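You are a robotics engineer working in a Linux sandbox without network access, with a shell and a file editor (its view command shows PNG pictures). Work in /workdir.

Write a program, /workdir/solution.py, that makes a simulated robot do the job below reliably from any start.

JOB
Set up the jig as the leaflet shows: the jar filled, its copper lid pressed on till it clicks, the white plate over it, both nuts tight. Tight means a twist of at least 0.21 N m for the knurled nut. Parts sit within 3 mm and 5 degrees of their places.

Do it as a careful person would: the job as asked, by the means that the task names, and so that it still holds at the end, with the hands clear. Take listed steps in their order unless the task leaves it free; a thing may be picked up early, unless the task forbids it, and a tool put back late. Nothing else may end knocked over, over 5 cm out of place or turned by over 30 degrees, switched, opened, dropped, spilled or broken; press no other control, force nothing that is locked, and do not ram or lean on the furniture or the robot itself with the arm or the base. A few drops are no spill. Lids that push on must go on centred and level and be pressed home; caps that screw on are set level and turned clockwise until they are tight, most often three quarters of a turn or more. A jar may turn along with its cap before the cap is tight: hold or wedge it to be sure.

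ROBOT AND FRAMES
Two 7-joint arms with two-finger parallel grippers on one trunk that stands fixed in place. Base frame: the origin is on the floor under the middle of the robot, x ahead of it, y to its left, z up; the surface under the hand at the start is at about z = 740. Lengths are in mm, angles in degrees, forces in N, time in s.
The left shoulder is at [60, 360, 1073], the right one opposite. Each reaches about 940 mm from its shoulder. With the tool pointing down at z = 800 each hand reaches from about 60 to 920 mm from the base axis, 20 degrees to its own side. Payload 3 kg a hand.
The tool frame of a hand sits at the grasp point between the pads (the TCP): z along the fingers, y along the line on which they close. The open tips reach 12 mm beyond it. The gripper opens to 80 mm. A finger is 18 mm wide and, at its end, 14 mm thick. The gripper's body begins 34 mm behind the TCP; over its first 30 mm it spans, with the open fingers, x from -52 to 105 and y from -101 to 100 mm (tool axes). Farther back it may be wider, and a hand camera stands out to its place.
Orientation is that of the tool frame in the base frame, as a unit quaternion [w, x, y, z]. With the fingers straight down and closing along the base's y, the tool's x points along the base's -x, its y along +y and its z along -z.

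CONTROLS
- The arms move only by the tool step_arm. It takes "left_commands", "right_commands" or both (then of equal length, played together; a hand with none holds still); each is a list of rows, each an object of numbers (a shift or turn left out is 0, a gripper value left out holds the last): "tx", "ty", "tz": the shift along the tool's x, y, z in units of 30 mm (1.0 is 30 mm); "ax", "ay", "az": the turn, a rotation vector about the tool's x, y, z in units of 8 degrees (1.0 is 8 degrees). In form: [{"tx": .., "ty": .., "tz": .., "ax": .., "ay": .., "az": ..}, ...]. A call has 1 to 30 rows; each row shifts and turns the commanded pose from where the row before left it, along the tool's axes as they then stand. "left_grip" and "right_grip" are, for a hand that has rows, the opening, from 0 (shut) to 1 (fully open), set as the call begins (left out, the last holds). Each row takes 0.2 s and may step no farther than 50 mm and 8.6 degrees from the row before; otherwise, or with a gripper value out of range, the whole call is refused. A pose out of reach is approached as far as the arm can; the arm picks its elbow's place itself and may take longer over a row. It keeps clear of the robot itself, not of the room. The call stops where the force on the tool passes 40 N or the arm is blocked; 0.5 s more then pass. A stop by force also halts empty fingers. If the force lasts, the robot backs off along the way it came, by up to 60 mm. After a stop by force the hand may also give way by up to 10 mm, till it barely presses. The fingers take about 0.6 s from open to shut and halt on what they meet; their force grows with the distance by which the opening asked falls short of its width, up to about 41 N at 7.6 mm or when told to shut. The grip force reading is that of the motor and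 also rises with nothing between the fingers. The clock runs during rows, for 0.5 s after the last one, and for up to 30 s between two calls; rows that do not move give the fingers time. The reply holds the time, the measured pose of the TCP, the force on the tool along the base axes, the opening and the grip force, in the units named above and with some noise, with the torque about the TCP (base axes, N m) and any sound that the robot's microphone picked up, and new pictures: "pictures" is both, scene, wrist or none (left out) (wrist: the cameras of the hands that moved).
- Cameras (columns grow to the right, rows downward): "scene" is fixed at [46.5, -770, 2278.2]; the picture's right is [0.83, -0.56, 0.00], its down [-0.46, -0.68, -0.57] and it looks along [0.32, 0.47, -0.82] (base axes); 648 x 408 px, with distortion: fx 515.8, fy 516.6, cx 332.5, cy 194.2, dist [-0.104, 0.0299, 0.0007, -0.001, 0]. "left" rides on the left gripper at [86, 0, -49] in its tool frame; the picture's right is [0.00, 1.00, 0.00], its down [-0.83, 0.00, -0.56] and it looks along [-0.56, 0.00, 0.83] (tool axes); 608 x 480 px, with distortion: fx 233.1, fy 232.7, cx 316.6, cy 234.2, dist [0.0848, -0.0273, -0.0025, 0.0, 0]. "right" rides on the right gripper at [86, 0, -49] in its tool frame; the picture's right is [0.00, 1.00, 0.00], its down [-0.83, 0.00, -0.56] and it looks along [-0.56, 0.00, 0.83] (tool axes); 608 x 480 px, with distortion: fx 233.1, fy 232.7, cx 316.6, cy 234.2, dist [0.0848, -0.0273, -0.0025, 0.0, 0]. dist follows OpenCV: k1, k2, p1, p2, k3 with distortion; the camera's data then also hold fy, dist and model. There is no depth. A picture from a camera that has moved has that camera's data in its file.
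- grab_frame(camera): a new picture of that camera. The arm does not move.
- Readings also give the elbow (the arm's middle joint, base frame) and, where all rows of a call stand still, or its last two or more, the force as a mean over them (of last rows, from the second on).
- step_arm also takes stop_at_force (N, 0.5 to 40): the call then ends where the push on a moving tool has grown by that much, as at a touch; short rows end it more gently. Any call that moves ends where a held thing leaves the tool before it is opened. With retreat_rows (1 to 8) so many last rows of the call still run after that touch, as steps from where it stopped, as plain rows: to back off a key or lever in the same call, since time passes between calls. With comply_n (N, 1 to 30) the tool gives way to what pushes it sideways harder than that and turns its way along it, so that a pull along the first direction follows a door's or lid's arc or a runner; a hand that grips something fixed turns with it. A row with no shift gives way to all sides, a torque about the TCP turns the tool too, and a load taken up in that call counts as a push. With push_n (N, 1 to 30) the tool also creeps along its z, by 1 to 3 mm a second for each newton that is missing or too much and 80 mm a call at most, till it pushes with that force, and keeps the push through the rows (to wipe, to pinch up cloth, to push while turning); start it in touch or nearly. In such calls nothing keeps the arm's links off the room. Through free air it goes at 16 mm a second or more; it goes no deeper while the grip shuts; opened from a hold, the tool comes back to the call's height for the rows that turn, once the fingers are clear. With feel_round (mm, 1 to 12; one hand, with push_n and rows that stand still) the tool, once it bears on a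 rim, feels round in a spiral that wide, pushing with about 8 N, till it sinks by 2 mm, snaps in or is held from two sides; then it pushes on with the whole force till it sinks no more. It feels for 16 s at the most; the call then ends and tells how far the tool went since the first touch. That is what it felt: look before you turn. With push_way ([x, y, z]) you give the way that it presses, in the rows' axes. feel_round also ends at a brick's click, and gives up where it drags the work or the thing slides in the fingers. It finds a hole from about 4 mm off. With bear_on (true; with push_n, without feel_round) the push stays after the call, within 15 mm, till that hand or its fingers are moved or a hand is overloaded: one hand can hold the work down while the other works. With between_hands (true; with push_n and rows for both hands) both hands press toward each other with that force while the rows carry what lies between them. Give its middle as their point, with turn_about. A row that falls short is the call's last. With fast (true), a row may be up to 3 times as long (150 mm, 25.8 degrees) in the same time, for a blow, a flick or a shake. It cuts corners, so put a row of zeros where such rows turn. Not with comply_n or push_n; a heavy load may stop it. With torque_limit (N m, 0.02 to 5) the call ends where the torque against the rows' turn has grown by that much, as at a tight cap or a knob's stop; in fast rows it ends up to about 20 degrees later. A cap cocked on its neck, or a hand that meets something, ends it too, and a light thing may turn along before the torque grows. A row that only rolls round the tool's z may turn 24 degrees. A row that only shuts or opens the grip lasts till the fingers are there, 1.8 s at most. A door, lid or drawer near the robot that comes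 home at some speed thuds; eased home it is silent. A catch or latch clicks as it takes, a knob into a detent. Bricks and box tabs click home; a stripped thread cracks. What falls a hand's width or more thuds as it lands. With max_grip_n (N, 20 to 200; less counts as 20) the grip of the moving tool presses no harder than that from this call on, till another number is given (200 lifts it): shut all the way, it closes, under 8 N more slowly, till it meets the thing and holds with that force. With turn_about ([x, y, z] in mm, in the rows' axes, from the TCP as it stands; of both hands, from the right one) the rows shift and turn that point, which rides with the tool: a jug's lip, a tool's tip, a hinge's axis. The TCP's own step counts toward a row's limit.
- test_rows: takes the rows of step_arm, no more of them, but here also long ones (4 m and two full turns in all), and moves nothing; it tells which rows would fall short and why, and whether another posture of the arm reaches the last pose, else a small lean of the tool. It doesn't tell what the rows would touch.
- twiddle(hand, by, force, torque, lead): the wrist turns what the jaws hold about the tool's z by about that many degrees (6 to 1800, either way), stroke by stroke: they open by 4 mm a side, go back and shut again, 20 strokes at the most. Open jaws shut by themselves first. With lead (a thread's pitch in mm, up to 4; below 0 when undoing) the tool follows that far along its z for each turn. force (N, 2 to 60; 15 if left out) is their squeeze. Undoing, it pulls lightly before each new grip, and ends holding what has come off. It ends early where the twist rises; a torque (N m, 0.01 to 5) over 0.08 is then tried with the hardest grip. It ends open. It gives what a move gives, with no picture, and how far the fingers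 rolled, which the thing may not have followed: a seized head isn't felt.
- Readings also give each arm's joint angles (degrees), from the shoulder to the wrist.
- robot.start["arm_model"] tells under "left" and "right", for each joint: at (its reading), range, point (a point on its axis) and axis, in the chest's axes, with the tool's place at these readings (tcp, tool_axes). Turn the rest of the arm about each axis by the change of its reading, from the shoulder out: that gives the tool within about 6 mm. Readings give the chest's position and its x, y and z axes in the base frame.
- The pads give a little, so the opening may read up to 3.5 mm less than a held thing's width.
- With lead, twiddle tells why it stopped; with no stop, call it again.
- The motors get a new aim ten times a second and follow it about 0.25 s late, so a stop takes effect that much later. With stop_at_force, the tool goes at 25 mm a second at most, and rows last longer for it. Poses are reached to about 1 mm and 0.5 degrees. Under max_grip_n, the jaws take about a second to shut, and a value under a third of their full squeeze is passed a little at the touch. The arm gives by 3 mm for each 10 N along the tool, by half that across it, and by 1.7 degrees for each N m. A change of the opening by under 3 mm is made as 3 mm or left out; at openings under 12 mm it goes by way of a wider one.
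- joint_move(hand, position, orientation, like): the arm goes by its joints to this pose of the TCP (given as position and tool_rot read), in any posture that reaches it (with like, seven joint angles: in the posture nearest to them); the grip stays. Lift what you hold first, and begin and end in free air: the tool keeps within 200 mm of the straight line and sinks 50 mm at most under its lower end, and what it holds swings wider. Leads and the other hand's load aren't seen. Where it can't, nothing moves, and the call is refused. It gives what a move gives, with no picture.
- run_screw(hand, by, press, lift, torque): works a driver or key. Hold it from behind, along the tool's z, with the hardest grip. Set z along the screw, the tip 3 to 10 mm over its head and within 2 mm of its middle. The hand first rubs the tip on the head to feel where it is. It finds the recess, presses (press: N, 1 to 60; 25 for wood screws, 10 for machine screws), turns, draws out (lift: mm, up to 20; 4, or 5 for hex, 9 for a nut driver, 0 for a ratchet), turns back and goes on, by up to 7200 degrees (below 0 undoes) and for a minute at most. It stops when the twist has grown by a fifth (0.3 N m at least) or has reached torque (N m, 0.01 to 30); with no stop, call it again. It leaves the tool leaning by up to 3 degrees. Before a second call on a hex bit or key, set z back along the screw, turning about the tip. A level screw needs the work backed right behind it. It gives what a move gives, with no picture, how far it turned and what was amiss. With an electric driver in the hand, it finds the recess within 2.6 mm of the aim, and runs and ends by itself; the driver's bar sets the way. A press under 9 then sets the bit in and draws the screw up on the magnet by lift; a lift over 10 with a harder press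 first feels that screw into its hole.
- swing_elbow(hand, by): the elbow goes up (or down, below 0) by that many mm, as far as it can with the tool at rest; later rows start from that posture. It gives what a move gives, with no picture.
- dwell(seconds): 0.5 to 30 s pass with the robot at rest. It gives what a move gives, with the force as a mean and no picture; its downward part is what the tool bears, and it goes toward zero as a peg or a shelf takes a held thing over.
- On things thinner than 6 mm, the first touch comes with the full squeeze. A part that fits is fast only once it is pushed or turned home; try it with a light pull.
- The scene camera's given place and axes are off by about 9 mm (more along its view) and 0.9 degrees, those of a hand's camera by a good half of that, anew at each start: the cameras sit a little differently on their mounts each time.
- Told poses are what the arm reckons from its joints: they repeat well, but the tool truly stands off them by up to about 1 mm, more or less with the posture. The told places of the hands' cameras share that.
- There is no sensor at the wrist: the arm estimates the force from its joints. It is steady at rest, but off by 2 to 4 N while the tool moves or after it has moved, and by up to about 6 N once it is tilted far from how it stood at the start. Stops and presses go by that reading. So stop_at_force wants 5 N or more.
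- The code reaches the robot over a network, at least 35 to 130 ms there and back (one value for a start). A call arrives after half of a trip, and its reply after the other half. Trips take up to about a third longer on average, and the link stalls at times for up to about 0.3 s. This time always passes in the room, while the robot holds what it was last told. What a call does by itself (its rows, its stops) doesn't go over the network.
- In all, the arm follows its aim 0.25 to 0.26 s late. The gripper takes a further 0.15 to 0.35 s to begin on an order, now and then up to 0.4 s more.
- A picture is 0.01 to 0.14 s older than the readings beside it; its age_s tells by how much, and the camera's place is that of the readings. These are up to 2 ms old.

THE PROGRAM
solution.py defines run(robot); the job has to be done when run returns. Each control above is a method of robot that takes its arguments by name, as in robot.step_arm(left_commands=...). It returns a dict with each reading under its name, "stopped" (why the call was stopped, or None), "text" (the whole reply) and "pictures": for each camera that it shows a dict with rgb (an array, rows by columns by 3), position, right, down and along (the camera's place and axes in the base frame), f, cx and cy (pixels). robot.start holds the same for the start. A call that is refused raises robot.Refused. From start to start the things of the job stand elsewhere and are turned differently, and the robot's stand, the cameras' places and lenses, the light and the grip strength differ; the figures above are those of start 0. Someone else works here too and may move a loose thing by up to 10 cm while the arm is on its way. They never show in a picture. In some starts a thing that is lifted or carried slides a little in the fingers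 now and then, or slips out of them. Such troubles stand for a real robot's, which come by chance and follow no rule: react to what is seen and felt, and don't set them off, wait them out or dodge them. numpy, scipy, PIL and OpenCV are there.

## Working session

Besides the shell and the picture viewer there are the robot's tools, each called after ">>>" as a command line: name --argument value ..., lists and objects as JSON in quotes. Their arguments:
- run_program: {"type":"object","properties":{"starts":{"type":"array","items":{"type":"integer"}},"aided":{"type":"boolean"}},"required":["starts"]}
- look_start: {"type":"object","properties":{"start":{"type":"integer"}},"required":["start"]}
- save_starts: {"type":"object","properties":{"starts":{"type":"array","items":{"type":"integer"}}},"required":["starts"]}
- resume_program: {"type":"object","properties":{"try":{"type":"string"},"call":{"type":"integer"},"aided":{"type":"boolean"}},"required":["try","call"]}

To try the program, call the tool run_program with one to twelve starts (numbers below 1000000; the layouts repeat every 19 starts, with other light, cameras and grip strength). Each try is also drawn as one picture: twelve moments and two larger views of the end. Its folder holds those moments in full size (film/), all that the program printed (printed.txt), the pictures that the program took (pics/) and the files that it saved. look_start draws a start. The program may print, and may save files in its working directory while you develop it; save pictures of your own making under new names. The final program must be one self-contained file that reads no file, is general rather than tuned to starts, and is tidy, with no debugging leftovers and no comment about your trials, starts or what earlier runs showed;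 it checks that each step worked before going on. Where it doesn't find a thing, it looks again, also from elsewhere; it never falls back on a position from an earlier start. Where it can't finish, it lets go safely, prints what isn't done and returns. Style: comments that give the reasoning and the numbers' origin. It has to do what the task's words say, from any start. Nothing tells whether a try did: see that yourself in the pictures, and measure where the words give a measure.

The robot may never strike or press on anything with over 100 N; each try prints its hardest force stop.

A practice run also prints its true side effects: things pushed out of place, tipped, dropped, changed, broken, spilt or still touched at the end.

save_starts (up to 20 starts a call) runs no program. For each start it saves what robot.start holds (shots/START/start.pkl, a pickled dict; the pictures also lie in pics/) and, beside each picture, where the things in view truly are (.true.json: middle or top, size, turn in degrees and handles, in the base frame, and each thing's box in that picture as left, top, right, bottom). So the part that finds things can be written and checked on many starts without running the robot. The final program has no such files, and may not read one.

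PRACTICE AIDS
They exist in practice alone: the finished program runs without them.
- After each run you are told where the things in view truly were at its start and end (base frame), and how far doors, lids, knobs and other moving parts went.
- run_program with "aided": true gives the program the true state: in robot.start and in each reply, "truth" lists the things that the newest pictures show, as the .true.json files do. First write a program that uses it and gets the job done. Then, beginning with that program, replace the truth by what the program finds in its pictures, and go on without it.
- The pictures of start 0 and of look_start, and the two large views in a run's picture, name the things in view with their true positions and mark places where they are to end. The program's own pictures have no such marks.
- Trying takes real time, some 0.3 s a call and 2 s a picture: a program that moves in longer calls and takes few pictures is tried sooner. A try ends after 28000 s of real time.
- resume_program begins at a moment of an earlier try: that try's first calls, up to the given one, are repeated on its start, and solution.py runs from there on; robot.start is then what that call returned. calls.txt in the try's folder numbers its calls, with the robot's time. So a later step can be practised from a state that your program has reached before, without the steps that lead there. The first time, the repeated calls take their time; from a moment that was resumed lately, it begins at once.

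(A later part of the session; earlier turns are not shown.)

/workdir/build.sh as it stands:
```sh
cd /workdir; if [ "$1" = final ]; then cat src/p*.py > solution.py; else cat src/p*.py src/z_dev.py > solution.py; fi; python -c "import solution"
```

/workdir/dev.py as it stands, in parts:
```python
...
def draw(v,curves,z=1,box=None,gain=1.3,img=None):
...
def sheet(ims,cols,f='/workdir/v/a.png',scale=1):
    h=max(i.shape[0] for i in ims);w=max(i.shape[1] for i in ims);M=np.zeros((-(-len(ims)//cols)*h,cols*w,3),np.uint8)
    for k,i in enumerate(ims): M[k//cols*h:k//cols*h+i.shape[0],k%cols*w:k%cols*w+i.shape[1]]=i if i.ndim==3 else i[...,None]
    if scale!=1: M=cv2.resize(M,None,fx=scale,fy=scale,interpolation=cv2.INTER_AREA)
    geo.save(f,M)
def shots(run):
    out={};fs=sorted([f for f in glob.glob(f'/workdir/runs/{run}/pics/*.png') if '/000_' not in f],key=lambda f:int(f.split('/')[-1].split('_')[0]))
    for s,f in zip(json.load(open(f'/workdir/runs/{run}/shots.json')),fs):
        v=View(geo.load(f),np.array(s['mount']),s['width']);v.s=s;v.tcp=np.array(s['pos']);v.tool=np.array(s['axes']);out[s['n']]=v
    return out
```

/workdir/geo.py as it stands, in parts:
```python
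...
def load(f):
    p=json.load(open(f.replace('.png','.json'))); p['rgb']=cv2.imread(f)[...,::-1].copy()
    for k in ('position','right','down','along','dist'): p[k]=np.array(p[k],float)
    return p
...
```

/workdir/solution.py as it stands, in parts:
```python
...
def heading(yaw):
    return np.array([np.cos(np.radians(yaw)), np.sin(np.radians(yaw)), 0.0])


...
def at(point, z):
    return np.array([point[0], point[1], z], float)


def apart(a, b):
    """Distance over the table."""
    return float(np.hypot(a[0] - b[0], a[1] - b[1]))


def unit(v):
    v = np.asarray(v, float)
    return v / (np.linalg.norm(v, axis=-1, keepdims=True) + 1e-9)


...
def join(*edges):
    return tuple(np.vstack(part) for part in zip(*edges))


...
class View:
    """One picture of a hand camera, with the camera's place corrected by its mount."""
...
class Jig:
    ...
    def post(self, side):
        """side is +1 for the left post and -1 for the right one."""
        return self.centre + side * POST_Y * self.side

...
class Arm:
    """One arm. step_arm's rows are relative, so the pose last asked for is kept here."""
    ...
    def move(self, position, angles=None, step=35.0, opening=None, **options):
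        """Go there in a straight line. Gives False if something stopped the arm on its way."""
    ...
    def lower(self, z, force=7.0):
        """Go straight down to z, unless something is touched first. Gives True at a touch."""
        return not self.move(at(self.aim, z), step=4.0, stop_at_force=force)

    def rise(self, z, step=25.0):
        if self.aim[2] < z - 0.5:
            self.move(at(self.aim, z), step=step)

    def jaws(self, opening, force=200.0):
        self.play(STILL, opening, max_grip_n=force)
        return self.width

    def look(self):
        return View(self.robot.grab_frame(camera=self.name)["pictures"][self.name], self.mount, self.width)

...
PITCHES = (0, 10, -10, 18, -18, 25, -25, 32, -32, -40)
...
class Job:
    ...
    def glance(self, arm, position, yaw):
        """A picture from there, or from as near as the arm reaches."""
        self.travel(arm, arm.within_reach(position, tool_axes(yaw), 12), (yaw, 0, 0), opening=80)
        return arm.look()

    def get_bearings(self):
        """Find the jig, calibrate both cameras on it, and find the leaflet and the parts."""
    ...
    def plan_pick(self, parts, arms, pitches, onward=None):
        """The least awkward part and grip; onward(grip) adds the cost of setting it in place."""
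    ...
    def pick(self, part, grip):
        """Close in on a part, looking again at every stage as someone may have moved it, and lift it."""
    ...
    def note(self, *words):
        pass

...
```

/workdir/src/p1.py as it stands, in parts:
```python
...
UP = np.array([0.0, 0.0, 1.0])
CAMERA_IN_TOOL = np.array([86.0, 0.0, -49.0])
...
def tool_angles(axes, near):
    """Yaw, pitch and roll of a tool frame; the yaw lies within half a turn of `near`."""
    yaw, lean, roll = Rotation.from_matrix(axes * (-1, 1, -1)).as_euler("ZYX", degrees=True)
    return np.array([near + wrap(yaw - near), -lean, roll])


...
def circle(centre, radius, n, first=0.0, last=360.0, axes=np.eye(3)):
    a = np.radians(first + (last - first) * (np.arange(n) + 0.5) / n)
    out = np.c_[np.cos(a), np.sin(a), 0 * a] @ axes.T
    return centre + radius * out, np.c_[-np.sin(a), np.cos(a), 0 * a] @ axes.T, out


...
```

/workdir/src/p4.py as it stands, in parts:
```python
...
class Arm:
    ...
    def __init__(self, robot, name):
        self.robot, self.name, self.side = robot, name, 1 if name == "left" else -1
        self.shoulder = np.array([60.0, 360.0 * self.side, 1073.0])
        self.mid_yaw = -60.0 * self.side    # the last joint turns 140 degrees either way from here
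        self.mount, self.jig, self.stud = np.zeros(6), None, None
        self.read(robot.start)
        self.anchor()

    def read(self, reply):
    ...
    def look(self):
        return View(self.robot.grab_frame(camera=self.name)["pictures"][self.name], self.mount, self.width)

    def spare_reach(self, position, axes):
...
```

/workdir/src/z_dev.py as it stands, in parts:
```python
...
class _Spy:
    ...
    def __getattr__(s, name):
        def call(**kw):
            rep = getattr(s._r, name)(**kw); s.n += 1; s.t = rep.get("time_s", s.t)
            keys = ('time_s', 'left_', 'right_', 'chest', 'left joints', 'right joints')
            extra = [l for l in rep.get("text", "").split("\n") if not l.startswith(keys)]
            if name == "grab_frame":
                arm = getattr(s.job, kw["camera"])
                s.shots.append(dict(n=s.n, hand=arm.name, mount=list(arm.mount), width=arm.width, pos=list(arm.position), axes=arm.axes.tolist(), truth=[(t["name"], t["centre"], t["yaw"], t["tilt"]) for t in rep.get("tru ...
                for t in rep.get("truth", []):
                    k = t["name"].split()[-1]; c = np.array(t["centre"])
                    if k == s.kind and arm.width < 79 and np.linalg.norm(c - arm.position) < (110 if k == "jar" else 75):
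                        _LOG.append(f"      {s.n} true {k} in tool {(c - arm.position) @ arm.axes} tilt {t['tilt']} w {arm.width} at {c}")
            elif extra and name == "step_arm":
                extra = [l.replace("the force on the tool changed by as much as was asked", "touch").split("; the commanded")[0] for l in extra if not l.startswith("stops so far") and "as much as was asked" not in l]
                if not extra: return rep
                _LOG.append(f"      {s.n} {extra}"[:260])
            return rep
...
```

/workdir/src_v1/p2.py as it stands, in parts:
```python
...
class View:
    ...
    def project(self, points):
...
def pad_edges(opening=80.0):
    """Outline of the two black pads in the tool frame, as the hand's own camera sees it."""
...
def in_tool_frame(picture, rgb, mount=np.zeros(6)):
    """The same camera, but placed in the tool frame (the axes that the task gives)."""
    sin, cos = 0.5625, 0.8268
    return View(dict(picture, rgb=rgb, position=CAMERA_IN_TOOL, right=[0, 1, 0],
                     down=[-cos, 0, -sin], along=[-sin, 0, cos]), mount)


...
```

```bash
cd /workdir && for s in 0 7; do sed -n '/== bundle 3/,/Traceback/p' runs/017_start$s/log.txt | grep -v " look " | cut -c1-130; done; echo; sed -n '/== the jar/,/Traceback/p' runs/017_start14/log.txt | cut -c1-200; echo;  sed -n '/== the right spacer/,/Traceback/p' runs/017_start13/log.txt | grep -E "plan|relay|touch|felt|in hand|==|stopped" | cut -c1-130
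```

```text
170 == bundle 3
170 plan bundle at (798, 406) 18.8 -82.5 -18 [  6.2   0.  111. ] 77.81544144588935 12
      180 true bundle in tool [-13.4   1.9  54.6] tilt 0 w 62.0 at [798. 405. 795.]
185 grip 42.8 [797.1 399.3 851.3] [-2.8  0.  -1.2] [ 0.1 -0.5  0. ]
      186 true bundle in tool [-12.3   1.2  55.2] tilt 1 w 42.8 at [797. 405. 795.]
      188 true bundle in tool [-12.1   1.8  54.6] tilt 1 w 42.8 at [797. 405. 815.]
      190 true bundle in tool [-12.7   1.   54.2] tilt 1 w 42.8 at [ 797.  404. 1011.]
      191 ['heard: thud', 'stopped in row 3 (left hand): the held thing left the tool']
192 slipped 0.4 [ 791.3  357.4 1067.4] 9.1, -357.9, 1396.9]|left joints allow a turn about the tool's z of: [150.0, -180.0]|chest 
Traceback (most recent call last):
166 == bundle 3
166 plan bundle at (834, 442) 21.9 -135.0 -10 [ -2.8   0.  111. ] -89.92658614844197 16
      174 true bundle in tool [-13.    3.3  54.5] tilt 0 w 62.0 at [835. 440. 795.]
179 grip 42.8 [835.9 443.3 851.1] [ 1.5  0.2 -0.6] [-0.1  0.2  0.3]
      180 true bundle in tool [-12.8   0.4  54.7] tilt 1 w 42.8 at [834. 441. 795.]
      182 true bundle in tool [-12.2   0.6  54.4] tilt 1 w 42.8 at [835. 441. 815.]
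      184 true bundle in tool [-12.3   1.   54.5] tilt 1 w 42.8 at [ 834.  440. 1011.]
      185 ['heard: thud', 'stopped in row 7 (left hand): the held thing left the tool']
186 slipped 21.5 [ 792.1  260.8 1066.5] 8.2, -362.0, 1396.8]|left joints allow a turn about the tool's z of: [120.0, -230.0]|chest
Traceback (most recent call last):

72 == the jar
72 plan jar at (832, 283) left 0.2 -60.0 0 [  0.  -53.5 134. ] -56.026377161972874
75 look 0 [831.5 283.  741.6] 0.63 0.63
81 look 1 [831.8 282.7 741.7] 0.56 0.45
      83 true jar in tool [-2.1 54.5 65.8] tilt 0 w 23.8 at [834. 281. 811.]
83 look 2 [831.7 282.7 742.2] 0.51 0.55
88 grip 2.0 [785.4 255.9 876. ] [0.9 0.8 0.6] [-0.   0.1 -0.2]
      89 true jar in tool [-0.2 52.5 65. ] tilt 0 w 2.0 at [831. 282. 811.]
      91 true jar in tool [ 0.  52.8 64.8] tilt 1 w 2.0 at [831. 283. 831.]
      93 true jar in tool [ 0.  52.7 64.5] tilt 1 w 2.0 at [ 831.  283. 1025.]
      96 true jar in tool [ 0.4 51.8 64.4] tilt 1 w 2.0 at [737.  51. 859.]
96 in hand [ 1.  -2.9 -0.5] [-0.7  1.1] 0.56 centre [ 1.  52.2 62.3]
      101 true jar in tool [-0.6 51.6 64.9] tilt 1 w 2.0 at [739.  50. 851.]
102 touch [694.8  20.4 891.1] 2.3 [-0.2 -0.9  0.4]
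      103 true jar in tool [-0.3 51.7 64.4] tilt 1 w 2.0 at [739.  50. 828.]
      104 ['the left tool went since the first touch: [0.0, -0.8, -0.2]']
104 felt [694.9  19.6 891. ] 2.2
      106 true jar in tool [-0.4 51.8 64.2] tilt 1 w 2.0 at [739.  49. 828.]
Traceback (most recent call last):

259 == the right spacer
259 plan spacer at (665, -180) right 6.5 0.0 0 [ 0.  0. 19.] 7.5
282 in hand [-0.8  0.1  0.3] [ 0.1 -0.1] 0.64 centre [-0.8  0.   6.4]
286 touch [739.8 -45.7 905.9] -0.4 [2.6 3.4 1.6]
291 == the left spacer
291 relay spacer at (687, -138) right 1.7 60.0 10
314 in hand [-2.4 -0.3  2.2] [-0.1  0.2] 1.0 centre [-1.3 -0.3  7.2]
320 touch [591.   49.6 758.2] 0.5 [ 0.1 -0.1 -0.4]
325 plan spacer at (590, 50) left 7.4 -15.0 0 [ 0.  0. 19.] -75.0
348 in hand [0.2 1.5 1. ] [-0.   0.1] 0.87 centre [0.1 1.5 7.8]
354 touch [739.4 148.7 955. ] 47.5 [-0.1 -0.8  1.9]
      356 ['the left tool went since the first touch: [0.1, -4.9, -54.5]', 'stopped in row 3 (left hand): it sank and bears again,
356 felt [739.7 143.8 900.5] -7.0
361 == the plate
361 plan plate at (603, -184) left 0.6 -91.41116815085945 0 [ 0.  0. 11.] -90.11305286857632
384 in hand [-0.4  1.2 -1.4] [0.7 0.4] 0.59 centre [-0.5  1.2  3.9]
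390 touch [739.7  51.5 912.4] -0.0 [0.2 0.4 3.1]
395 == the right washer
395 relay washer at (821, -330) right 0.1 15.0 0
419 in hand [-2.3 -0.4  1.6] [-0.  1.] 0.95 centre [-3.  -0.4 10.1]
425 touch [565.4  50.3 752.4] -0.2 [ 0.5 -0.3  0.3]
```

```bash
cd /workdir && cat > exp/slip.py <<'EOF'

np.set_printoptions(suppress=True, precision=1, linewidth=200)
def run(robot):
    L=[]
    class Spy:
        def __init__(s): s.start=robot.start; s.rep=None
        def __getattr__(s,n):
            def f(**k):
                s.rep=getattr(robot,n)(**k); return s.rep
            return f
    R=Spy(); arm=Arm(R,'left')
    def bundles(): return [np.array(t['centre'],float) for t in R.rep['truth'] if 'bundle' in t['name']]
    arm.move((650,380,1050),(0,0,0),opening=80); arm.look()
    c=max(bundles(),key=lambda p:p[1])
    conds=list(itertools.product((20,200),(851,825)))
    rng=np.random.default_rng(int(c[0]))
    for rep in range(32):
        if rep%4==0: rng.shuffle(conds)
        F,z=conds[rep%4]
        if c[2]<790: L.append(f'{rep} lying'); break
        arm.rise(880); arm.move(at(c,880),opening=60); arm.move(at(c,z),step=15); arm.jaws(0,F); w=arm.width
        goal=np.array([800 if c[0]<700 else 590,555,z+50.]); ok=True
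        for p in (at(c,z+50),at((c[0],555),z+50),goal,at(goal,z+8)):
            if not arm.move(p,step=30): ok=False;break
        txt=[l[:62] for l in arm.text.split('\n') if 'heard' in l or 'stopped' in l]
        arm.look(); th=min([t for t in R.rep['truth'] if 'bundle' in t['name']],key=lambda t:np.linalg.norm(np.array(t['centre'])-arm.position))
        o=(np.array(th['centre'])-arm.position)@arm.axes-(0,0,z-795)
        if txt or abs(o[2])>1.6 or abs(o[0])>3 or th['tilt']>2: L.append(f"{rep} F{F} z{z} t{R.rep.get('time_s')} {arm.position} {o} tilt {th['tilt']} w{w} {arm.width} {txt}")
        if ok: arm.lower(z-3)
        arm.jaws(60); arm.rise(880); arm.look(); c=min(bundles(),key=lambda p:apart(p,arm.position))
    open('log.txt','w').write('\n'.join(L))
EOF
cat src/p[1-4].py exp/slip.py > solution.py
```

```text
(no output)
```

>>> run_program --starts '[0,7,4,2,13,1]' --aided true

```text
start 0: the program ran to its end; ended at 399 s after 371 calls; force stops 0; side effects: none; picture: runs/018_start0/film.png
truly, at the start (base frame, mm): nest ring middle [847.0, -197.0, 749.0], turned -87.0 degrees; sample jar middle [804.0, 288.0, 811.0], turned -93.0 degrees; white hold-down plate middle [623.0, -185.0, 759.0], turned -87.0 degrees; sample bundle middle [593.0, 373.0, 795.0], turned -76.0 degrees; sample bundle middle [672.0, 378.0, 795.0], turned -93.0 degrees; sample bundle middle [798.0, 405.0, 795.0], turned -75.0 degrees; black spacer middle [795.0, -95.0, 752.0], turned -103.0 degrees; thick washer middle [739.0, -190.0, 744.0], turned -121.0 degrees; black spacer middle [755.0, -94.0, 752.0], turned -112.0 degrees; thick washer middle [719.0, -311.0, 744.0], turned -70.0 degrees; copper sample lid middle [598.0, 219.0, 747.0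], turned -93.0 degrees; knurled nut middle [771.0, -340.0, 748.0], turned -84.0 degrees; knurled nut middle [823.0, -324.0, 748.0], turned -81.0 degrees; plate rest middle [623.0, -185.0, 747.0], turned -87.0 degrees
truly, at the end (base frame, mm): nest ring middle [847.0, -197.0, 749.0], turned -87.0 degrees; sample jar middle [804.0, 288.0, 811.0], turned -93.0 degrees; white hold-down plate middle [623.0, -185.0, 759.0], turned -87.0 degrees; sample bundle middle [593.0, 373.0, 795.0], turned -76.0 degrees; sample bundle middle [672.0, 378.0, 795.0], turned -93.0 degrees; sample bundle middle [590.0, 555.0, 795.0], turned -75.0 degrees; black spacer middle [795.0, -95.0, 752.0], turned -103.0 degrees; thick washer middle [739.0, -190.0, 744.0], turned -121.0 degrees; black spacer middle [755.0, -94.0, 752.0], turned -112.0 degrees; thick washer middle [719.0, -311.0, 744.0], turned -70.0 degrees; copper sample lid middle [598.0, 219.0, 747.0], turned -93.0 degrees; knurled nut middle [771.0, -340.0, 748.0], turned -84.0 degrees; knurled nut middle [823.0, -324.0, 748.0], turned -81.0 degrees; plate rest middle [623.0, -185.0, 747.0], turned -87.0 degrees

start 7: the program ran to its end; ended at 263 s after 249 calls; force stops 0; side effects: none; picture: runs/018_start7/film.png
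truly, at the start (base frame, mm): nest ring middle [837.0, -175.0, 749.0], turned -101.0 degrees; sample jar middle [838.0, 274.0, 811.0], turned -114.0 degrees; white hold-down plate middle [588.0, -194.0, 759.0], turned -84.0 degrees; sample bundle middle [609.0, 387.0, 795.0], turned -147.0 degrees; sample bundle middle [698.0, 463.0, 795.0], turned -68.0 degrees; sample bundle middle [835.0, 440.0, 795.0], turned -83.0 degrees; black spacer middle [651.0, -28.0, 752.0], turned -105.0 degrees; thick washer middle [712.0, -253.0, 744.0], turned -126.0 degrees; black spacer middle [666.0, -161.0, 752.0], turned -109.0 degrees; thick washer middle [638.0, -370.0, 744.0], turned -102.0 degrees; copper sample lid middle [609.0, 200.0, 747.0], turned -80.0 degrees; knurled nut middle [745.0, -341.0, 748.0], turned -76.0 degrees; knurled nut middle [892.0, -290.0, 748.0], turned -79.0 degrees; plate rest middle [588.0, -194.0, 747.0], turned -84.0 degrees
truly, at the end (base frame, mm): nest ring middle [837.0, -175.0, 749.0], turned -101.0 degrees; sample jar middle [838.0, 274.0, 811.0], turned -114.0 degrees; white hold-down plate middle [588.0, -194.0, 759.0], turned -84.0 degrees; sample bundle middle [609.0, 387.0, 795.0], turned -147.0 degrees; sample bundle middle [593.0, 637.0, 762.0], turned -2.0 degrees; sample bundle middle [835.0, 440.0, 795.0], turned -83.0 degrees; black spacer middle [651.0, -28.0, 752.0], turned -105.0 degrees; thick washer middle [712.0, -253.0, 744.0], turned -126.0 degrees; black spacer middle [666.0, -161.0, 752.0], turned -109.0 degrees; thick washer middle [638.0, -370.0, 744.0], turned -102.0 degrees; copper sample lid middle [609.0, 200.0, 747.0], turned -80.0 degrees; knurled nut middle [745.0, -341.0, 748.0], turned -76.0 degrees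; knurled nut middle [892.0, -290.0, 748.0], turned -79.0 degrees; plate rest middle [588.0, -194.0, 747.0], turned -84.0 degrees

start 4: the program ran to its end; ended at 107 s after 102 calls; force stops 0; side effects: none; picture: runs/018_start4/film.png
truly, at the start (base frame, mm): nest ring middle [829.0, -141.0, 749.0], turned -109.0 degrees; sample jar middle [814.0, 287.0, 811.0], turned -78.0 degrees; white hold-down plate middle [603.0, -188.0, 759.0], turned -87.0 degrees; sample bundle middle [631.0, 460.0, 795.0], turned -101.0 degrees; sample bundle middle [708.0, 466.0, 795.0], turned -87.0 degrees; sample bundle middle [817.0, 430.0, 795.0], turned -25.0 degrees; black spacer middle [651.0, -25.0, 752.0], turned -70.0 degrees; thick washer middle [736.0, -267.0, 744.0], turned -80.0 degrees; black spacer middle [669.0, -159.0, 752.0], turned -89.0 degrees; thick washer middle [687.0, -259.0, 744.0], turned -93.0 degrees; copper sample lid middle [647.0, 327.0, 747.0], turned -61.0 degrees; knurled nut middle [881.0, -288.0, 748.0], turned -99.0 degrees; knurled nut middle [804.0, -273.0, 748.0], turned -59.0 degrees; plate rest middle [603.0, -188.0, 747.0], turned -87.0 degrees
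truly, at the end (base frame, mm): nest ring middle [829.0, -141.0, 749.0], turned -109.0 degrees; sample jar middle [814.0, 287.0, 811.0], turned -78.0 degrees; white hold-down plate middle [603.0, -188.0, 759.0], turned -87.0 degrees; sample bundle middle [631.0, 460.0, 795.0], turned -101.0 degrees; sample bundle middle [572.0, 638.0, 762.0], turned 12.0 degrees; sample bundle middle [817.0, 430.0, 795.0], turned -25.0 degrees; black spacer middle [651.0, -25.0, 752.0], turned -70.0 degrees; thick washer middle [736.0, -267.0, 744.0], turned -80.0 degrees; black spacer middle [669.0, -159.0, 752.0], turned -89.0 degrees; thick washer middle [687.0, -259.0, 744.0], turned -93.0 degrees; copper sample lid middle [647.0, 327.0, 747.0], turned -61.0 degrees; knurled nut middle [881.0, -288.0, 748.0], turned -99.0 degrees; knurled nut middle [804.0, -273.0, 748.0], turned -59.0 degrees; plate rest middle [603.0, -188.0, 747.0], turned -87.0 degrees

start 2: the program ran to its end; ended at 403 s after 368 calls; force stops 0; side effects: none; picture: runs/018_start2/film.png
truly, at the start (base frame, mm): nest ring middle [828.0, -162.0, 749.0], turned -99.0 degrees; sample jar middle [797.0, 249.0, 811.0], turned -75.0 degrees; white hold-down plate middle [577.0, -127.0, 759.0], turned -87.0 degrees; sample bundle middle [621.0, 377.0, 795.0], turned -92.0 degrees; sample bundle middle [641.0, 447.0, 795.0], turned -86.0 degrees; sample bundle middle [718.0, 457.0, 795.0], turned -27.0 degrees; black spacer middle [650.0, -78.0, 752.0], turned -102.0 degrees; thick washer middle [655.0, -257.0, 744.0], turned -108.0 degrees; black spacer middle [712.0, -127.0, 752.0], turned -58.0 degrees; thick washer middle [811.0, -306.0, 744.0], turned -86.0 degrees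; copper sample lid middle [606.0, 211.0, 747.0], turned -94.0 degrees; knurled nut middle [735.0, -326.0, 748.0], turned -84.0 degrees; knurled nut middle [857.0, -311.0, 748.0], turned -80.0 degrees; plate rest middle [577.0, -127.0, 747.0], turned -87.0 degrees
truly, at the end (base frame, mm): nest ring middle [828.0, -162.0, 749.0], turned -99.0 degrees; sample jar middle [797.0, 249.0, 811.0], turned -75.0 degrees; white hold-down plate middle [577.0, -127.0, 759.0], turned -87.0 degrees; sample bundle middle [621.0, 377.0, 795.0], turned -92.0 degrees; sample bundle middle [641.0, 447.0, 795.0], turned -86.0 degrees; sample bundle middle [590.0, 555.0, 795.0], turned -15.0 degrees; black spacer middle [650.0, -78.0, 752.0], turned -102.0 degrees; thick washer middle [655.0, -257.0, 744.0], turned -108.0 degrees; black spacer middle [712.0, -127.0, 752.0], turned -58.0 degrees; thick washer middle [811.0, -306.0, 744.0], turned -86.0 degrees; copper sample lid middle [606.0, 211.0, 747.0], turned -94.0 degrees; knurled nut middle [735.0, -326.0, 748.0], turned -84.0 degrees; knurled nut middle [857.0, -311.0, 748.0], turned -80.0 degrees; plate rest middle [577.0, -127.0, 747.0], turned -87.0 degrees

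start 13: the program ran to its end; ended at 392 s after 386 calls; force stops 0; side effects: none; picture: runs/018_start13/film.png
truly, at the start (base frame, mm): nest ring middle [800.0, -178.0, 749.0], turned -104.0 degrees; sample jar middle [804.0, 281.0, 811.0], turned -49.0 degrees; white hold-down plate middle [603.0, -184.0, 759.0], turned -91.0 degrees; sample bundle middle [582.0, 429.0, 795.0], turned -148.0 degrees; sample bundle middle [666.0, 427.0, 795.0], turned -85.0 degrees; sample bundle middle [751.0, 436.0, 795.0], turned -75.0 degrees; black spacer middle [687.0, -138.0, 752.0], turned -61.0 degrees; thick washer middle [676.0, -242.0, 744.0], turned -93.0 degrees; black spacer middle [665.0, -180.0, 752.0], turned -85.0 degrees; thick washer middle [822.0, -330.0, 744.0], turned -74.0 degrees; copper sample lid middle [635.0, 312.0, 747.0], turned -101.0 degrees; knurled nut middle [770.0, -322.0, 748.0], turned -67.0 degrees; knurled nut middle [887.0, -310.0, 748.0], turned -77.0 degrees; plate rest middle [603.0, -184.0, 747.0], turned -91.0 degrees
truly, at the end (base frame, mm): nest ring middle [800.0, -178.0, 749.0], turned -104.0 degrees; sample jar middle [804.0, 281.0, 811.0], turned -49.0 degrees; white hold-down plate middle [603.0, -184.0, 759.0], turned -91.0 degrees; sample bundle middle [582.0, 429.0, 795.0], turned -148.0 degrees; sample bundle middle [666.0, 427.0, 795.0], turned -85.0 degrees; sample bundle middle [800.0, 556.0, 795.0], turned -75.0 degrees; black spacer middle [687.0, -138.0, 752.0], turned -61.0 degrees; thick washer middle [676.0, -242.0, 744.0], turned -93.0 degrees; black spacer middle [665.0, -180.0, 752.0], turned -85.0 degrees; thick washer middle [822.0, -330.0, 744.0], turned -74.0 degrees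; copper sample lid middle [635.0, 312.0, 747.0], turned -101.0 degrees; knurled nut middle [770.0, -322.0, 748.0], turned -67.0 degrees; knurled nut middle [887.0, -310.0, 748.0], turned -77.0 degrees; plate rest middle [603.0, -184.0, 747.0], turned -91.0 degrees

start 1: the program ran to its end; ended at 418 s after 386 calls; force stops 0; side effects: none; picture: runs/018_start1/film.png
truly, at the start (base frame, mm): nest ring middle [810.0, -155.0, 749.0], turned -86.0 degrees; sample jar middle [801.0, 234.0, 811.0], turned -65.0 degrees; white hold-down plate middle [597.0, -220.0, 759.0], turned -79.0 degrees; sample bundle middle [631.0, 399.0, 795.0], turned -124.0 degrees; sample bundle middle [715.0, 376.0, 795.0], turned -60.0 degrees; sample bundle middle [922.0, 371.0, 795.0], turned -25.0 degrees; black spacer middle [652.0, -16.0, 752.0], turned -77.0 degrees; thick washer middle [683.0, -289.0, 744.0], turned -87.0 degrees; black spacer middle [708.0, -120.0, 752.0], turned -92.0 degrees; thick washer middle [704.0, -355.0, 744.0], turned -60.0 degrees; copper sample lid middle [634.0, 245.0, 747.0], turned -97.0 degrees; knurled nut middle [741.0, -300.0, 748.0], turned -55.0 degrees; knurled nut middle [894.0, -308.0, 748.0], turned -90.0 degrees; plate rest middle [597.0, -220.0, 747.0], turned -79.0 degrees
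truly, at the end (base frame, mm): nest ring middle [810.0, -155.0, 749.0], turned -86.0 degrees; sample jar middle [801.0, 234.0, 811.0], turned -65.0 degrees; white hold-down plate middle [597.0, -220.0, 759.0], turned -79.0 degrees; sample bundle middle [590.0, 554.0, 795.0], turned -133.0 degrees; sample bundle middle [715.0, 376.0, 795.0], turned -60.0 degrees; sample bundle middle [922.0, 371.0, 795.0], turned -25.0 degrees; black spacer middle [652.0, -16.0, 752.0], turned -77.0 degrees; thick washer middle [683.0, -289.0, 744.0], turned -87.0 degrees; black spacer middle [708.0, -120.0, 752.0], turned -92.0 degrees; thick washer middle [704.0, -355.0, 744.0], turned -60.0 degrees; copper sample lid middle [634.0, 245.0, 747.0], turned -97.0 degrees; knurled nut middle [741.0, -300.0, 748.0], turned -55.0 degrees; knurled nut middle [894.0, -308.0, 748.0], turned -90.0 degrees; plate rest middle [597.0, -220.0, 747.0], turned -79.0 degrees
```

```bash
cd /workdir && for s in 0 7 4 2 13 1; do echo "-- $s"; cut -c1-190 runs/018_start$s/log.txt | head -12; echo; done
```

```text
-- 0
0 F20 z851 tNone [691.2 554.7 900.1] [-59.6   0.3  49.2] tilt 0 w42.0 32.0 ['stopped in row 4 (left hand): the held thing left the tool; th']
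4 F20 z825 tNone [799.6 554.6 874.7] [24.6 -3.2 49.7] tilt 0 w42.4 1.2 ['stopped in row 8 (left hand): the held thing left the tool; th']
15 F20 z851 tNone [798.7 556.7 900.8] [-1.9 -0.5 49.8] tilt 0 w41.6 33.2 ['stopped in row 2 (left hand): the held thing left the tool; th']
28 F20 z851 tNone [797.1 551.  901.3] [-4.2 -4.8 49.3] tilt 3 w42.0 37.2 ['stopped in row 2 (left hand): the held thing left the tool; th']
29 F200 z851 tNone [590.1 555.3 859.2] [ 0.6 -0.2  3.2] tilt 0 w41.6 41.6 []

-- 7
20 F200 z851 tNone [589.8 553.5 900.5] [-2.4 83.8 81.3] tilt 89 w41.7 28.9 ['stopped in row 2 (left hand): the held thing left the tool; th']
21 lying

-- 4
4 F200 z825 tNone [800.7 554.5 875.2] [ 3.  -5.5 48.2] tilt 5 w43.3 33.1 ['stopped in row 2 (left hand): the held thing left the tool; th']
8 F200 z851 tNone [588.8 553.3 900.6] [-42. -93.  50.] tilt 0 w41.7 13.3 ['stopped in row 1 (left hand): the held thing left the tool; th']
9 lying

-- 2
4 F200 z825 tNone [591.2 554.5 874.5] [-55.8  -1.4  48.5] tilt 3 w43.2 29.9 ['stopped in row 8 (left hand): the held thing left the tool; th']
7 F20 z851 tNone [799.5 555.4 858.4] [ 0.7 -0.6 -1.6] tilt 1 w42.8 42.8 []
15 F200 z851 tNone [769.3 555.8 902. ] [49.1 -0.2 48.1] tilt 7 w41.9 21.6 ['stopped in row 7 (left hand): the held thing left the tool; th']
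20 F200 z851 tNone [800.1 554.8 901.6] [-2.6 16.6 47.7] tilt 10 w41.9 19.6 ['stopped in row 2 (left hand): the held thing left the tool; th']
21 F20 z851 tNone [801.  563.  901.1] [-1.2 -0.6 50.1] tilt 0 w41.9 26.2 ['stopped in row 2 (left hand): the held thing left the tool; th']
24 F20 z825 tNone [589.2 555.8 833.7] [-0.8  0.   1.7] tilt 0 w42.1 42.1 []
25 F20 z851 tNone [736.5 555.  901.2] [52.1  1.5 50.4] tilt 0 w41.9 12.2 ['stopped in row 6 (left hand): the held thing left the tool; th']

-- 13
17 F20 z825 tNone [801.1 555.7 832.3] [ 1.2  0.2 -1.7] tilt 0 w42.2 42.2 []

-- 1
```

```bash
cd /workdir && cat > t8.py <<'EOF'
from dev import *
S=shots('017_start13')
print([ (n,v.s['hand'][0],round(v.opening)) for n,v in S.items() if n>259])
ims=[]
for n,kind in ((282,'spacer'),(348,'spacer'),(353,'spacer'),(384,'plate')):
    v=S[min(S,key=lambda k:abs(k-n))]
    P=pad_edges(v.opening)[0]@v.tool.T+v.tcp
    cur=[P]
    if kind=='spacer':
        foot=v.tcp+v.tool@np.array([0,0,19.]); cur+=[circle(foot,10,30)[0],circle(foot+25*UP,10,30)[0]]
    for s in (1,-1):
        cur+=[circle(np.array([740,50+96*s,z]),r,20)[0] for z,r in((936,4),(877.5,10))]
    c=v.project(v.tcp); ims.append(draw(v,cur,3,(c[0]-100,c[1]-190,c[0]+100,c[1]+60),1.2))
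sheet(ims,4,scale=.7)
EOF
python t8.py
```

```text
[(262, 'r', 80), (267, 'r', 32), (269, 'r', 32), (275, 'r', 19), (277, 'r', 19), (279, 'r', 19), (282, 'r', 19), (285, 'r', 19), (287, 'r', 19), (291, 'r', 27), (293, 'r', 80), (299, 'r', 32), (301, 'r', 32), (307, 'r', 20), (309, 'r', 20), (311, 'r', 20), (314, 'r', 20), (319, 'r', 20), (321, 'r', 20), (325, 'r', 28), (328, 'l', 80), (334, 'l', 32), (336, 'l', 32), (341, 'l', 19), (343, 'l', 19), (345, 'l', 19), (348, 'l', 19), (353, 'l', 19), (355, 'l', 19), (357, 'l', 19), (361, 'l', 27), (363, 'l', 80), (369, 'l', 80), (371, 'l', 80), (377, 'l', 58), (379, 'l', 58), (381, 'l', 58), (384, 'l', 58), (389, 'l', 58), (391, 'l', 58), (395, 'l', 68), (398, 'r', 80), (404, 'r', 36), (406, 'r', 36), (412, 'r', 23), (414, 'r', 23), (416, 'r', 23), (419, 'r', 23), (424, 'r', 23), (426, 'r', 23), (430, 'r', 31)]
```

View /workdir/v/a.png

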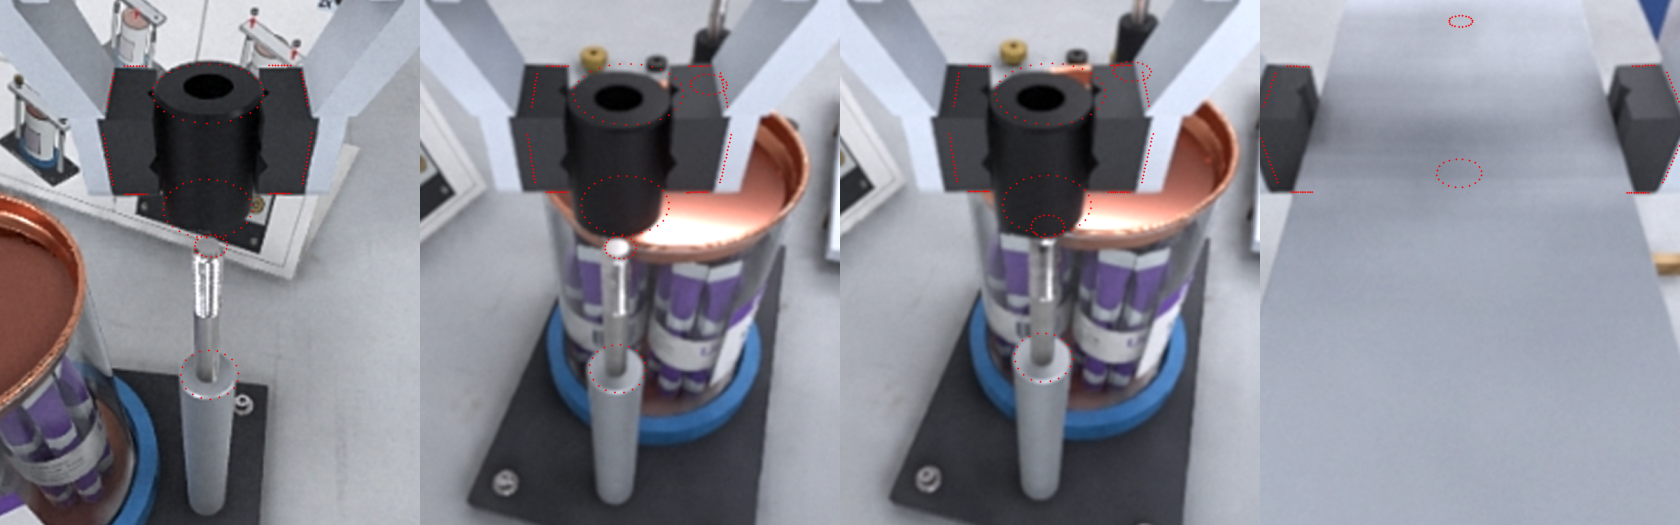

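```bash
cd /workdir && cat > t9.py <<'EOF'
from dev import *
for run in('017_start13','017_start0','017_start14'):
  S=shots(run)
  for h in('left','right'):
    V=[v for v in S.values() if v.s['hand']==h]
    P=np.array([(v.told_place-v.tcp)@v.tool for v in V]);A=np.array([Rotation.from_matrix((v.tool.T@v.told_axes).T@in_tool_frame(v.picture,v.rgb).told_axes).as_rotvec(degrees=True) for v in V])
    print(run,h,P.mean(0),P.std(0),A.mean(0),A.std(0),V[-1].mount)
S=shots('017_start13')
ims=[]
for n in (328,336,341,348,363,377):
    v=S[n]; P=pad_edges(v.opening)[0]@v.tool.T+v.tcp
    c=v.project(v.tcp); ims.append(draw(v,[P],3,(c[0]-150,c[1]-50,c[0]+150,c[1]+50),1.5))
sheet(ims,2,scale=.85)
EOF
python t9.py
```

```text
017_start13 left [ 86.15   1.52 -50.01] [1.29 1.1  0.3 ] [-0.05 -0.01  0.06] [0.06 0.05 0.05] [ 0.81  0.3  -6.31  0.39  0.56 -0.32]
017_start13 right [ 85.88  -0.32 -48.55] [0.31 0.29 0.21] [-0.04 -0.07  0.  ] [0.06 0.05 0.06] [ 0.3  -1.37 -6.32 -0.19  0.37  0.21]
017_start0 left [ 86.96   0.53 -49.44] [0.65 0.98 0.36] [ 0.01  0.05 -0.1 ] [0.05 0.05 0.05] [ 1.33  0.36  7.21  0.87 -0.05 -0.3 ]
017_start0 right [ 85.99  -0.09 -48.59] [0.26 0.36 0.3 ] [-0.04  0.07 -0.09] [0.07 0.09 0.05] [-3.58 -2.92  5.21 -0.3  -0.21 -0.14]
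017_start14 left [ 87.2   -0.63 -49.89] [1.09 1.01 0.25] [-0.03  0.04 -0.06] [0.05 0.05 0.05] [-2.06 -0.82  3.35  0.08  0.67 -0.32]
017_start14 right [ 85.83   0.09 -48.56] [0.2  0.33 0.16] [-0.03  0.02 -0.05] [0.04 0.04 0.04] [ 1.39  3.94 -8.17 -0.49  0.05 -0.14]
```

View /workdir/v/a.png

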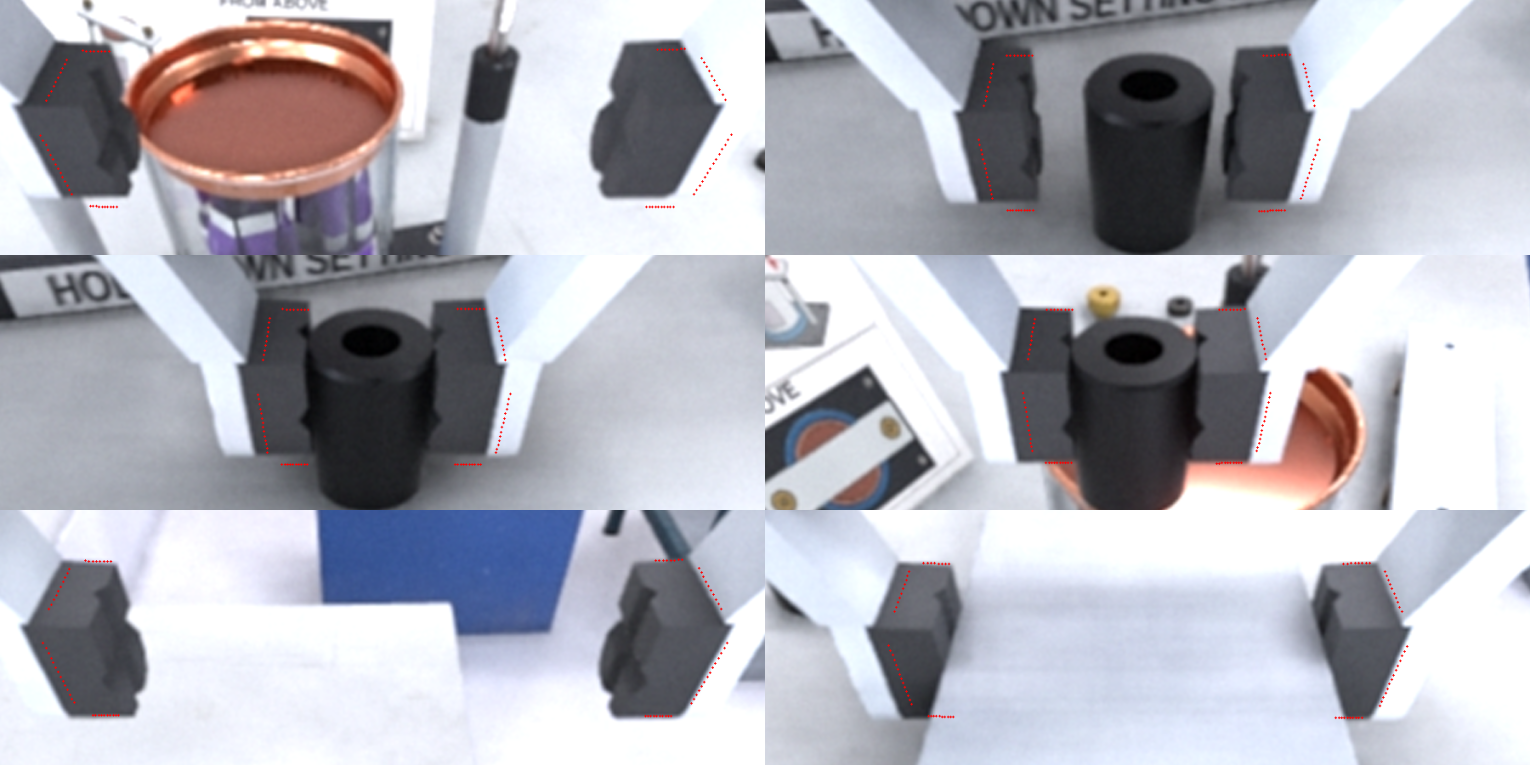

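```bash
cd /workdir && cat > t9.py <<'EOF'
from dev import *
for run in('017_start13','017_start0','017_start14','017_start7','015_start4'):
  S=shots(run)
  for h in('left','right'):
    V=[v for v in S.values() if v.s['hand']==h]
    D=np.array([v.told_place-v.tcp for v in V]);A=np.array([np.c_[v.tool,np.eye(3)] for v in V]).reshape(-1,6)
    A=np.r_[A,np.c_[np.eye(3)*.3,np.zeros((3,3))]];b=np.r_[D.ravel(),CAMERA_IN_TOOL*.3]
    x=np.linalg.lstsq(A,b,rcond=None)[0];print(run,h,x,(A@x-b)[:-3].reshape(-1,3).std(0))
S=shots('017_start13')
for n,v in list(S.items()):
    if v.s['hand']=='left' and (n<20 or n>320): print(n,v.tcp,tool_angles(v.tool,0).round(),v.told_place-v.tcp-v.tool@CAMERA_IN_TOOL)
print(v.picture['position'],v.picture['along'],v.picture.keys())
EOF
python t9.py
```

```text
017_start13 left [ 86.02  -0.03 -48.97   1.58   1.68   1.02] [0.17 0.19 0.18]
017_start13 right [ 85.98   0.01 -48.87   0.37  -0.3   -0.32] [0.17 0.19 0.21]
017_start0 left [ 85.93  -0.08 -48.66  -0.08   1.56   0.96] [0.27 0.24 0.28]
017_start0 right [ 86.08   0.06 -48.36   0.24  -0.09   0.25] [0.23 0.3  0.32]
017_start14 left [ 86.11  -0.02 -48.97  -1.77   0.75   0.92] [0.17 0.16 0.24]
017_start14 right [ 86.03  -0.03 -49.11   0.18   0.44  -0.49] [0.18 0.13 0.13]
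017_start7 left [ 85.93  -0.01 -48.85  -1.1    1.73   1.06] [0.23 0.19 0.21]
017_start7 right [ 85.98  -0.09 -49.21   0.39   0.36  -0.56] [0.19 0.19 0.28]
015_start4 left [ 85.94  -0.03 -48.9   -0.48   1.88   0.88] [0.16 0.22 0.28]
015_start4 right [ 86.15   0.01 -48.37   0.43   0.05   0.31] [0.21 0.23 0.23]
3 [ 589.9   88.4 1090.1] [ 0. -0.  0.] [1.7  1.5  0.58]
5 [679.9  48.  979.7] [ 0. -0.  0.] [1.5  2.1  1.06]
7 [739.7  47.8 979.8] [70. -0.  0.] [1.57 1.86 1.  ]
9 [740.4 108.1 980.1] [-90.  -0.   0.] [1.42 1.57 0.98]
11 [720.5  68.1 979.9] [-175.   -0.   -0.] [1.53 1.84 1.12]
13 [ 760.5  297.6 1000.4] [-175.    0.    0.] [1.65 1.57 1.11]
15 [ 741.3  427.5 1001.1] [-90.  -0.   0.] [1.52 1.98 1.11]
17 [ 750.5  308.4 1000. ] [0. 0. 0.] [1.9  1.2  1.57]
19 [ 620.5  307.6 1000.3] [-0.  0.  0.] [1.4  1.93 0.84]
328 [590.3  50.9 977.8] [-15.  -0.   0.] [1.64 2.03 0.98]
334 [590.8  52.4 803.9] [-15.   0.  -0.] [1.63 1.73 1.06]
336 [590.6  52.1 759.8] [-15.   0.  -0.] [1.43 1.73 1.06]
341 [591.5  51.7 759.7] [-15.   0.   0.] [1.78 1.23 0.8 ]
343 [591.4  51.7 779.2] [-15.   0.   0.] [1.48 1.63 1.  ]
345 [590.7  50.8 976. ] [-15.   0.   0.] [1.18 1.63 0.9 ]
348 [738.8 147.3 970. ] [-75.  -0.   0.] [1.52 1.59 1.1 ]
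353 [739.9 148.  963.5] [-75.  -0.   0.] [1.39 1.79 1.1 ]
355 [739.4 148.7 955. ] [-75.  -0.   0.] [1.59 1.69 1.  ]
357 [739.7 143.8 900.5] [-75.   0.   1.] [1.48 1.62 0.85]
361 [740.  144.1 970.7] [-75.   1.   1.] [1.26 1.96 0.79]
363 [ 603.7 -183.9  991. ] [-91.  -0.   0.] [1.41 1.48 0.78]
369 [ 602.9 -182.   809.9] [-91.  -0.   0.] [1.64 1.82 1.  ]
371 [ 602.7 -181.7  763.6] [-91.  -0.   0.] [1.67 1.69 0.88]
377 [ 602.9 -182.9  763.9] [-91.  -0.   0.] [1.44 1.72 1.  ]
379 [ 602.8 -182.5  784.1] [-91.  -0.   0.] [1.54 1.42 1.2 ]
381 [ 602.7 -182.5  969.7] [-91.  -0.   0.] [1.57 1.69 1.08]
384 [738.3  52.3 959.2] [-90.   0.   0.] [1.39 1.73 1.12]
389 [739.9  51.4 954.4] [-90.  -0.   0.] [1.36 2.02 0.67]
391 [739.7  51.5 912.4] [-90.  -0.   0.] [1.85 1.57 0.98]
395 [739.5  51.2 970.4] [-90.  -0.   0.] [1.51 1.67 0.98]
[ 479.    50.4 1020.4] [ 0.56 -0.   -0.83] dict_keys(['position', 'right', 'down', 'along', 'f', 'cx', 'cy', 'fy', 'dist', 'model', 'age_s', 'rgb'])
```

```bash
cd /workdir
python - <<'EOF'
def sub(f,a,b,n=1):
    s=open(f).read(); assert s.count(a)>=1,(f,a); open(f,'w').write(s.replace(a,b) if n==0 else s.replace(a,b,n))
f='src/p4.py'
sub(f,'''        return View(self.robot.grab_frame(camera=self.name)["pictures"][self.name], self.mount, self.width)
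''','''        """A picture. Its told place is off the told TCP by a steady 1 to 2 mm, which is taken out."""
        picture = self.robot.grab_frame(camera=self.name)["pictures"][self.name]
        self.camera_offsets.append(picture["position"] - self.position - self.axes @ CAMERA_IN_TOOL)
        place = picture["position"] - np.median(self.camera_offsets, 0)
        return View(dict(picture, position=place), self.mount, self.width)
''')
sub(f,'self.mount, self.jig, self.stud = np.zeros(6), None, None','self.mount, self.jig, self.camera_offsets = np.zeros(6), None, []')
sub('dev.py',"v=View(geo.load(f),np.array(s['mount']),s['width']);","p=geo.load(f);off[s['hand']].append(np.array(p['position'])-s['pos']-np.array(s['axes'])@CAMERA_IN_TOOL);p['position']=np.array(p['position'])-np.median(off[s['hand']],0)\n        v=View(p,np.array(s['mount']),s['width']);")
sub('dev.py',"    out={};fs=","    off=dict(left=[],right=[]);out={};fs=")
sub('src/z_dev.py','rep = getattr(s._r, name)(**kw);','rep = s.rep = getattr(s._r, name)(**kw);')
EOF
cat > exp/drop.py <<'EOF'

def _run(self):
    self.robot.kind='x'
    self.get_bearings()
    rng=np.random.default_rng(int(self.left.position[0]*10+self.loose[0].foot[0]*100))
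    kinds=['lid','jar','ring','plate','bundle','spacer','spacer','nut','nut','washer']
    rng.shuffle(kinds)
    for kind in kinds:
        self.note('==','the '+kind)
        parts=[p for p in self.loose if p.kind==kind]
        if not parts: continue
        cost,part,grip=self.plan_pick(parts,(self.left,self.right),PITCHES)
        if part is None: continue
        arm=grip.arm; self.doubted=True; self.survey=lambda *a:None
        try: self.pick(part,grip)
        except (Retry,Failed) as e:
            self.note('skip',e); 
            if part in self.loose: self.loose.remove(part)
            if 'slipped' not in str(e): continue
        else:
            goal=at(self.jig.post(arm.side) if kind in('spacer','nut','washer') else self.jig.centre,arm.aim[2]); way=goal-arm.aim; f=rng.uniform(0,.8)
            arm.move(arm.aim+f*way,arm.angles+np.r_[0,rng.uniform(-10,10,2)],step=30)
            arm.move(arm.aim+unit(way)*rng.choice([1,100]),step=25,opening=grip.opening)
        arm.jaws(80); here=arm.position.copy()
        arm.move(at(here,1080),(0,0,0)); arm.look()
        T=[t for t in self.robot.rep['truth'] if t['name'].split()[-1]==kind]
        if not T: self.note('LOST',kind); continue
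        t=max(T,key=lambda t:min([apart(t['centre'],p.foot) for p in self.loose if p.kind==kind]+[50])-.1*apart(t['centre'],here))
        c=np.array(t['centre'],float); n0=self.robot.n
        try:
            for d,yaw in ((-60,0),(40,70),(30,-90),(40,-175)):
                self.glance(arm,at(c,1000)+rng.uniform(-40,40,3)*(1,1,0)+d*heading(yaw*arm.side),yaw*arm.side)
        except Retry: pass
        self.note('FELL',kind,c,'yaw',t['yaw'],'tilt',t['tilt'],'from',here,'shots',n0,self.robot.n)
Job.run=_run
EOF
cat src/p*.py src/z_dev.py exp/drop.py > solution.py; python -c "import solution"
```

```text
(no output)
```

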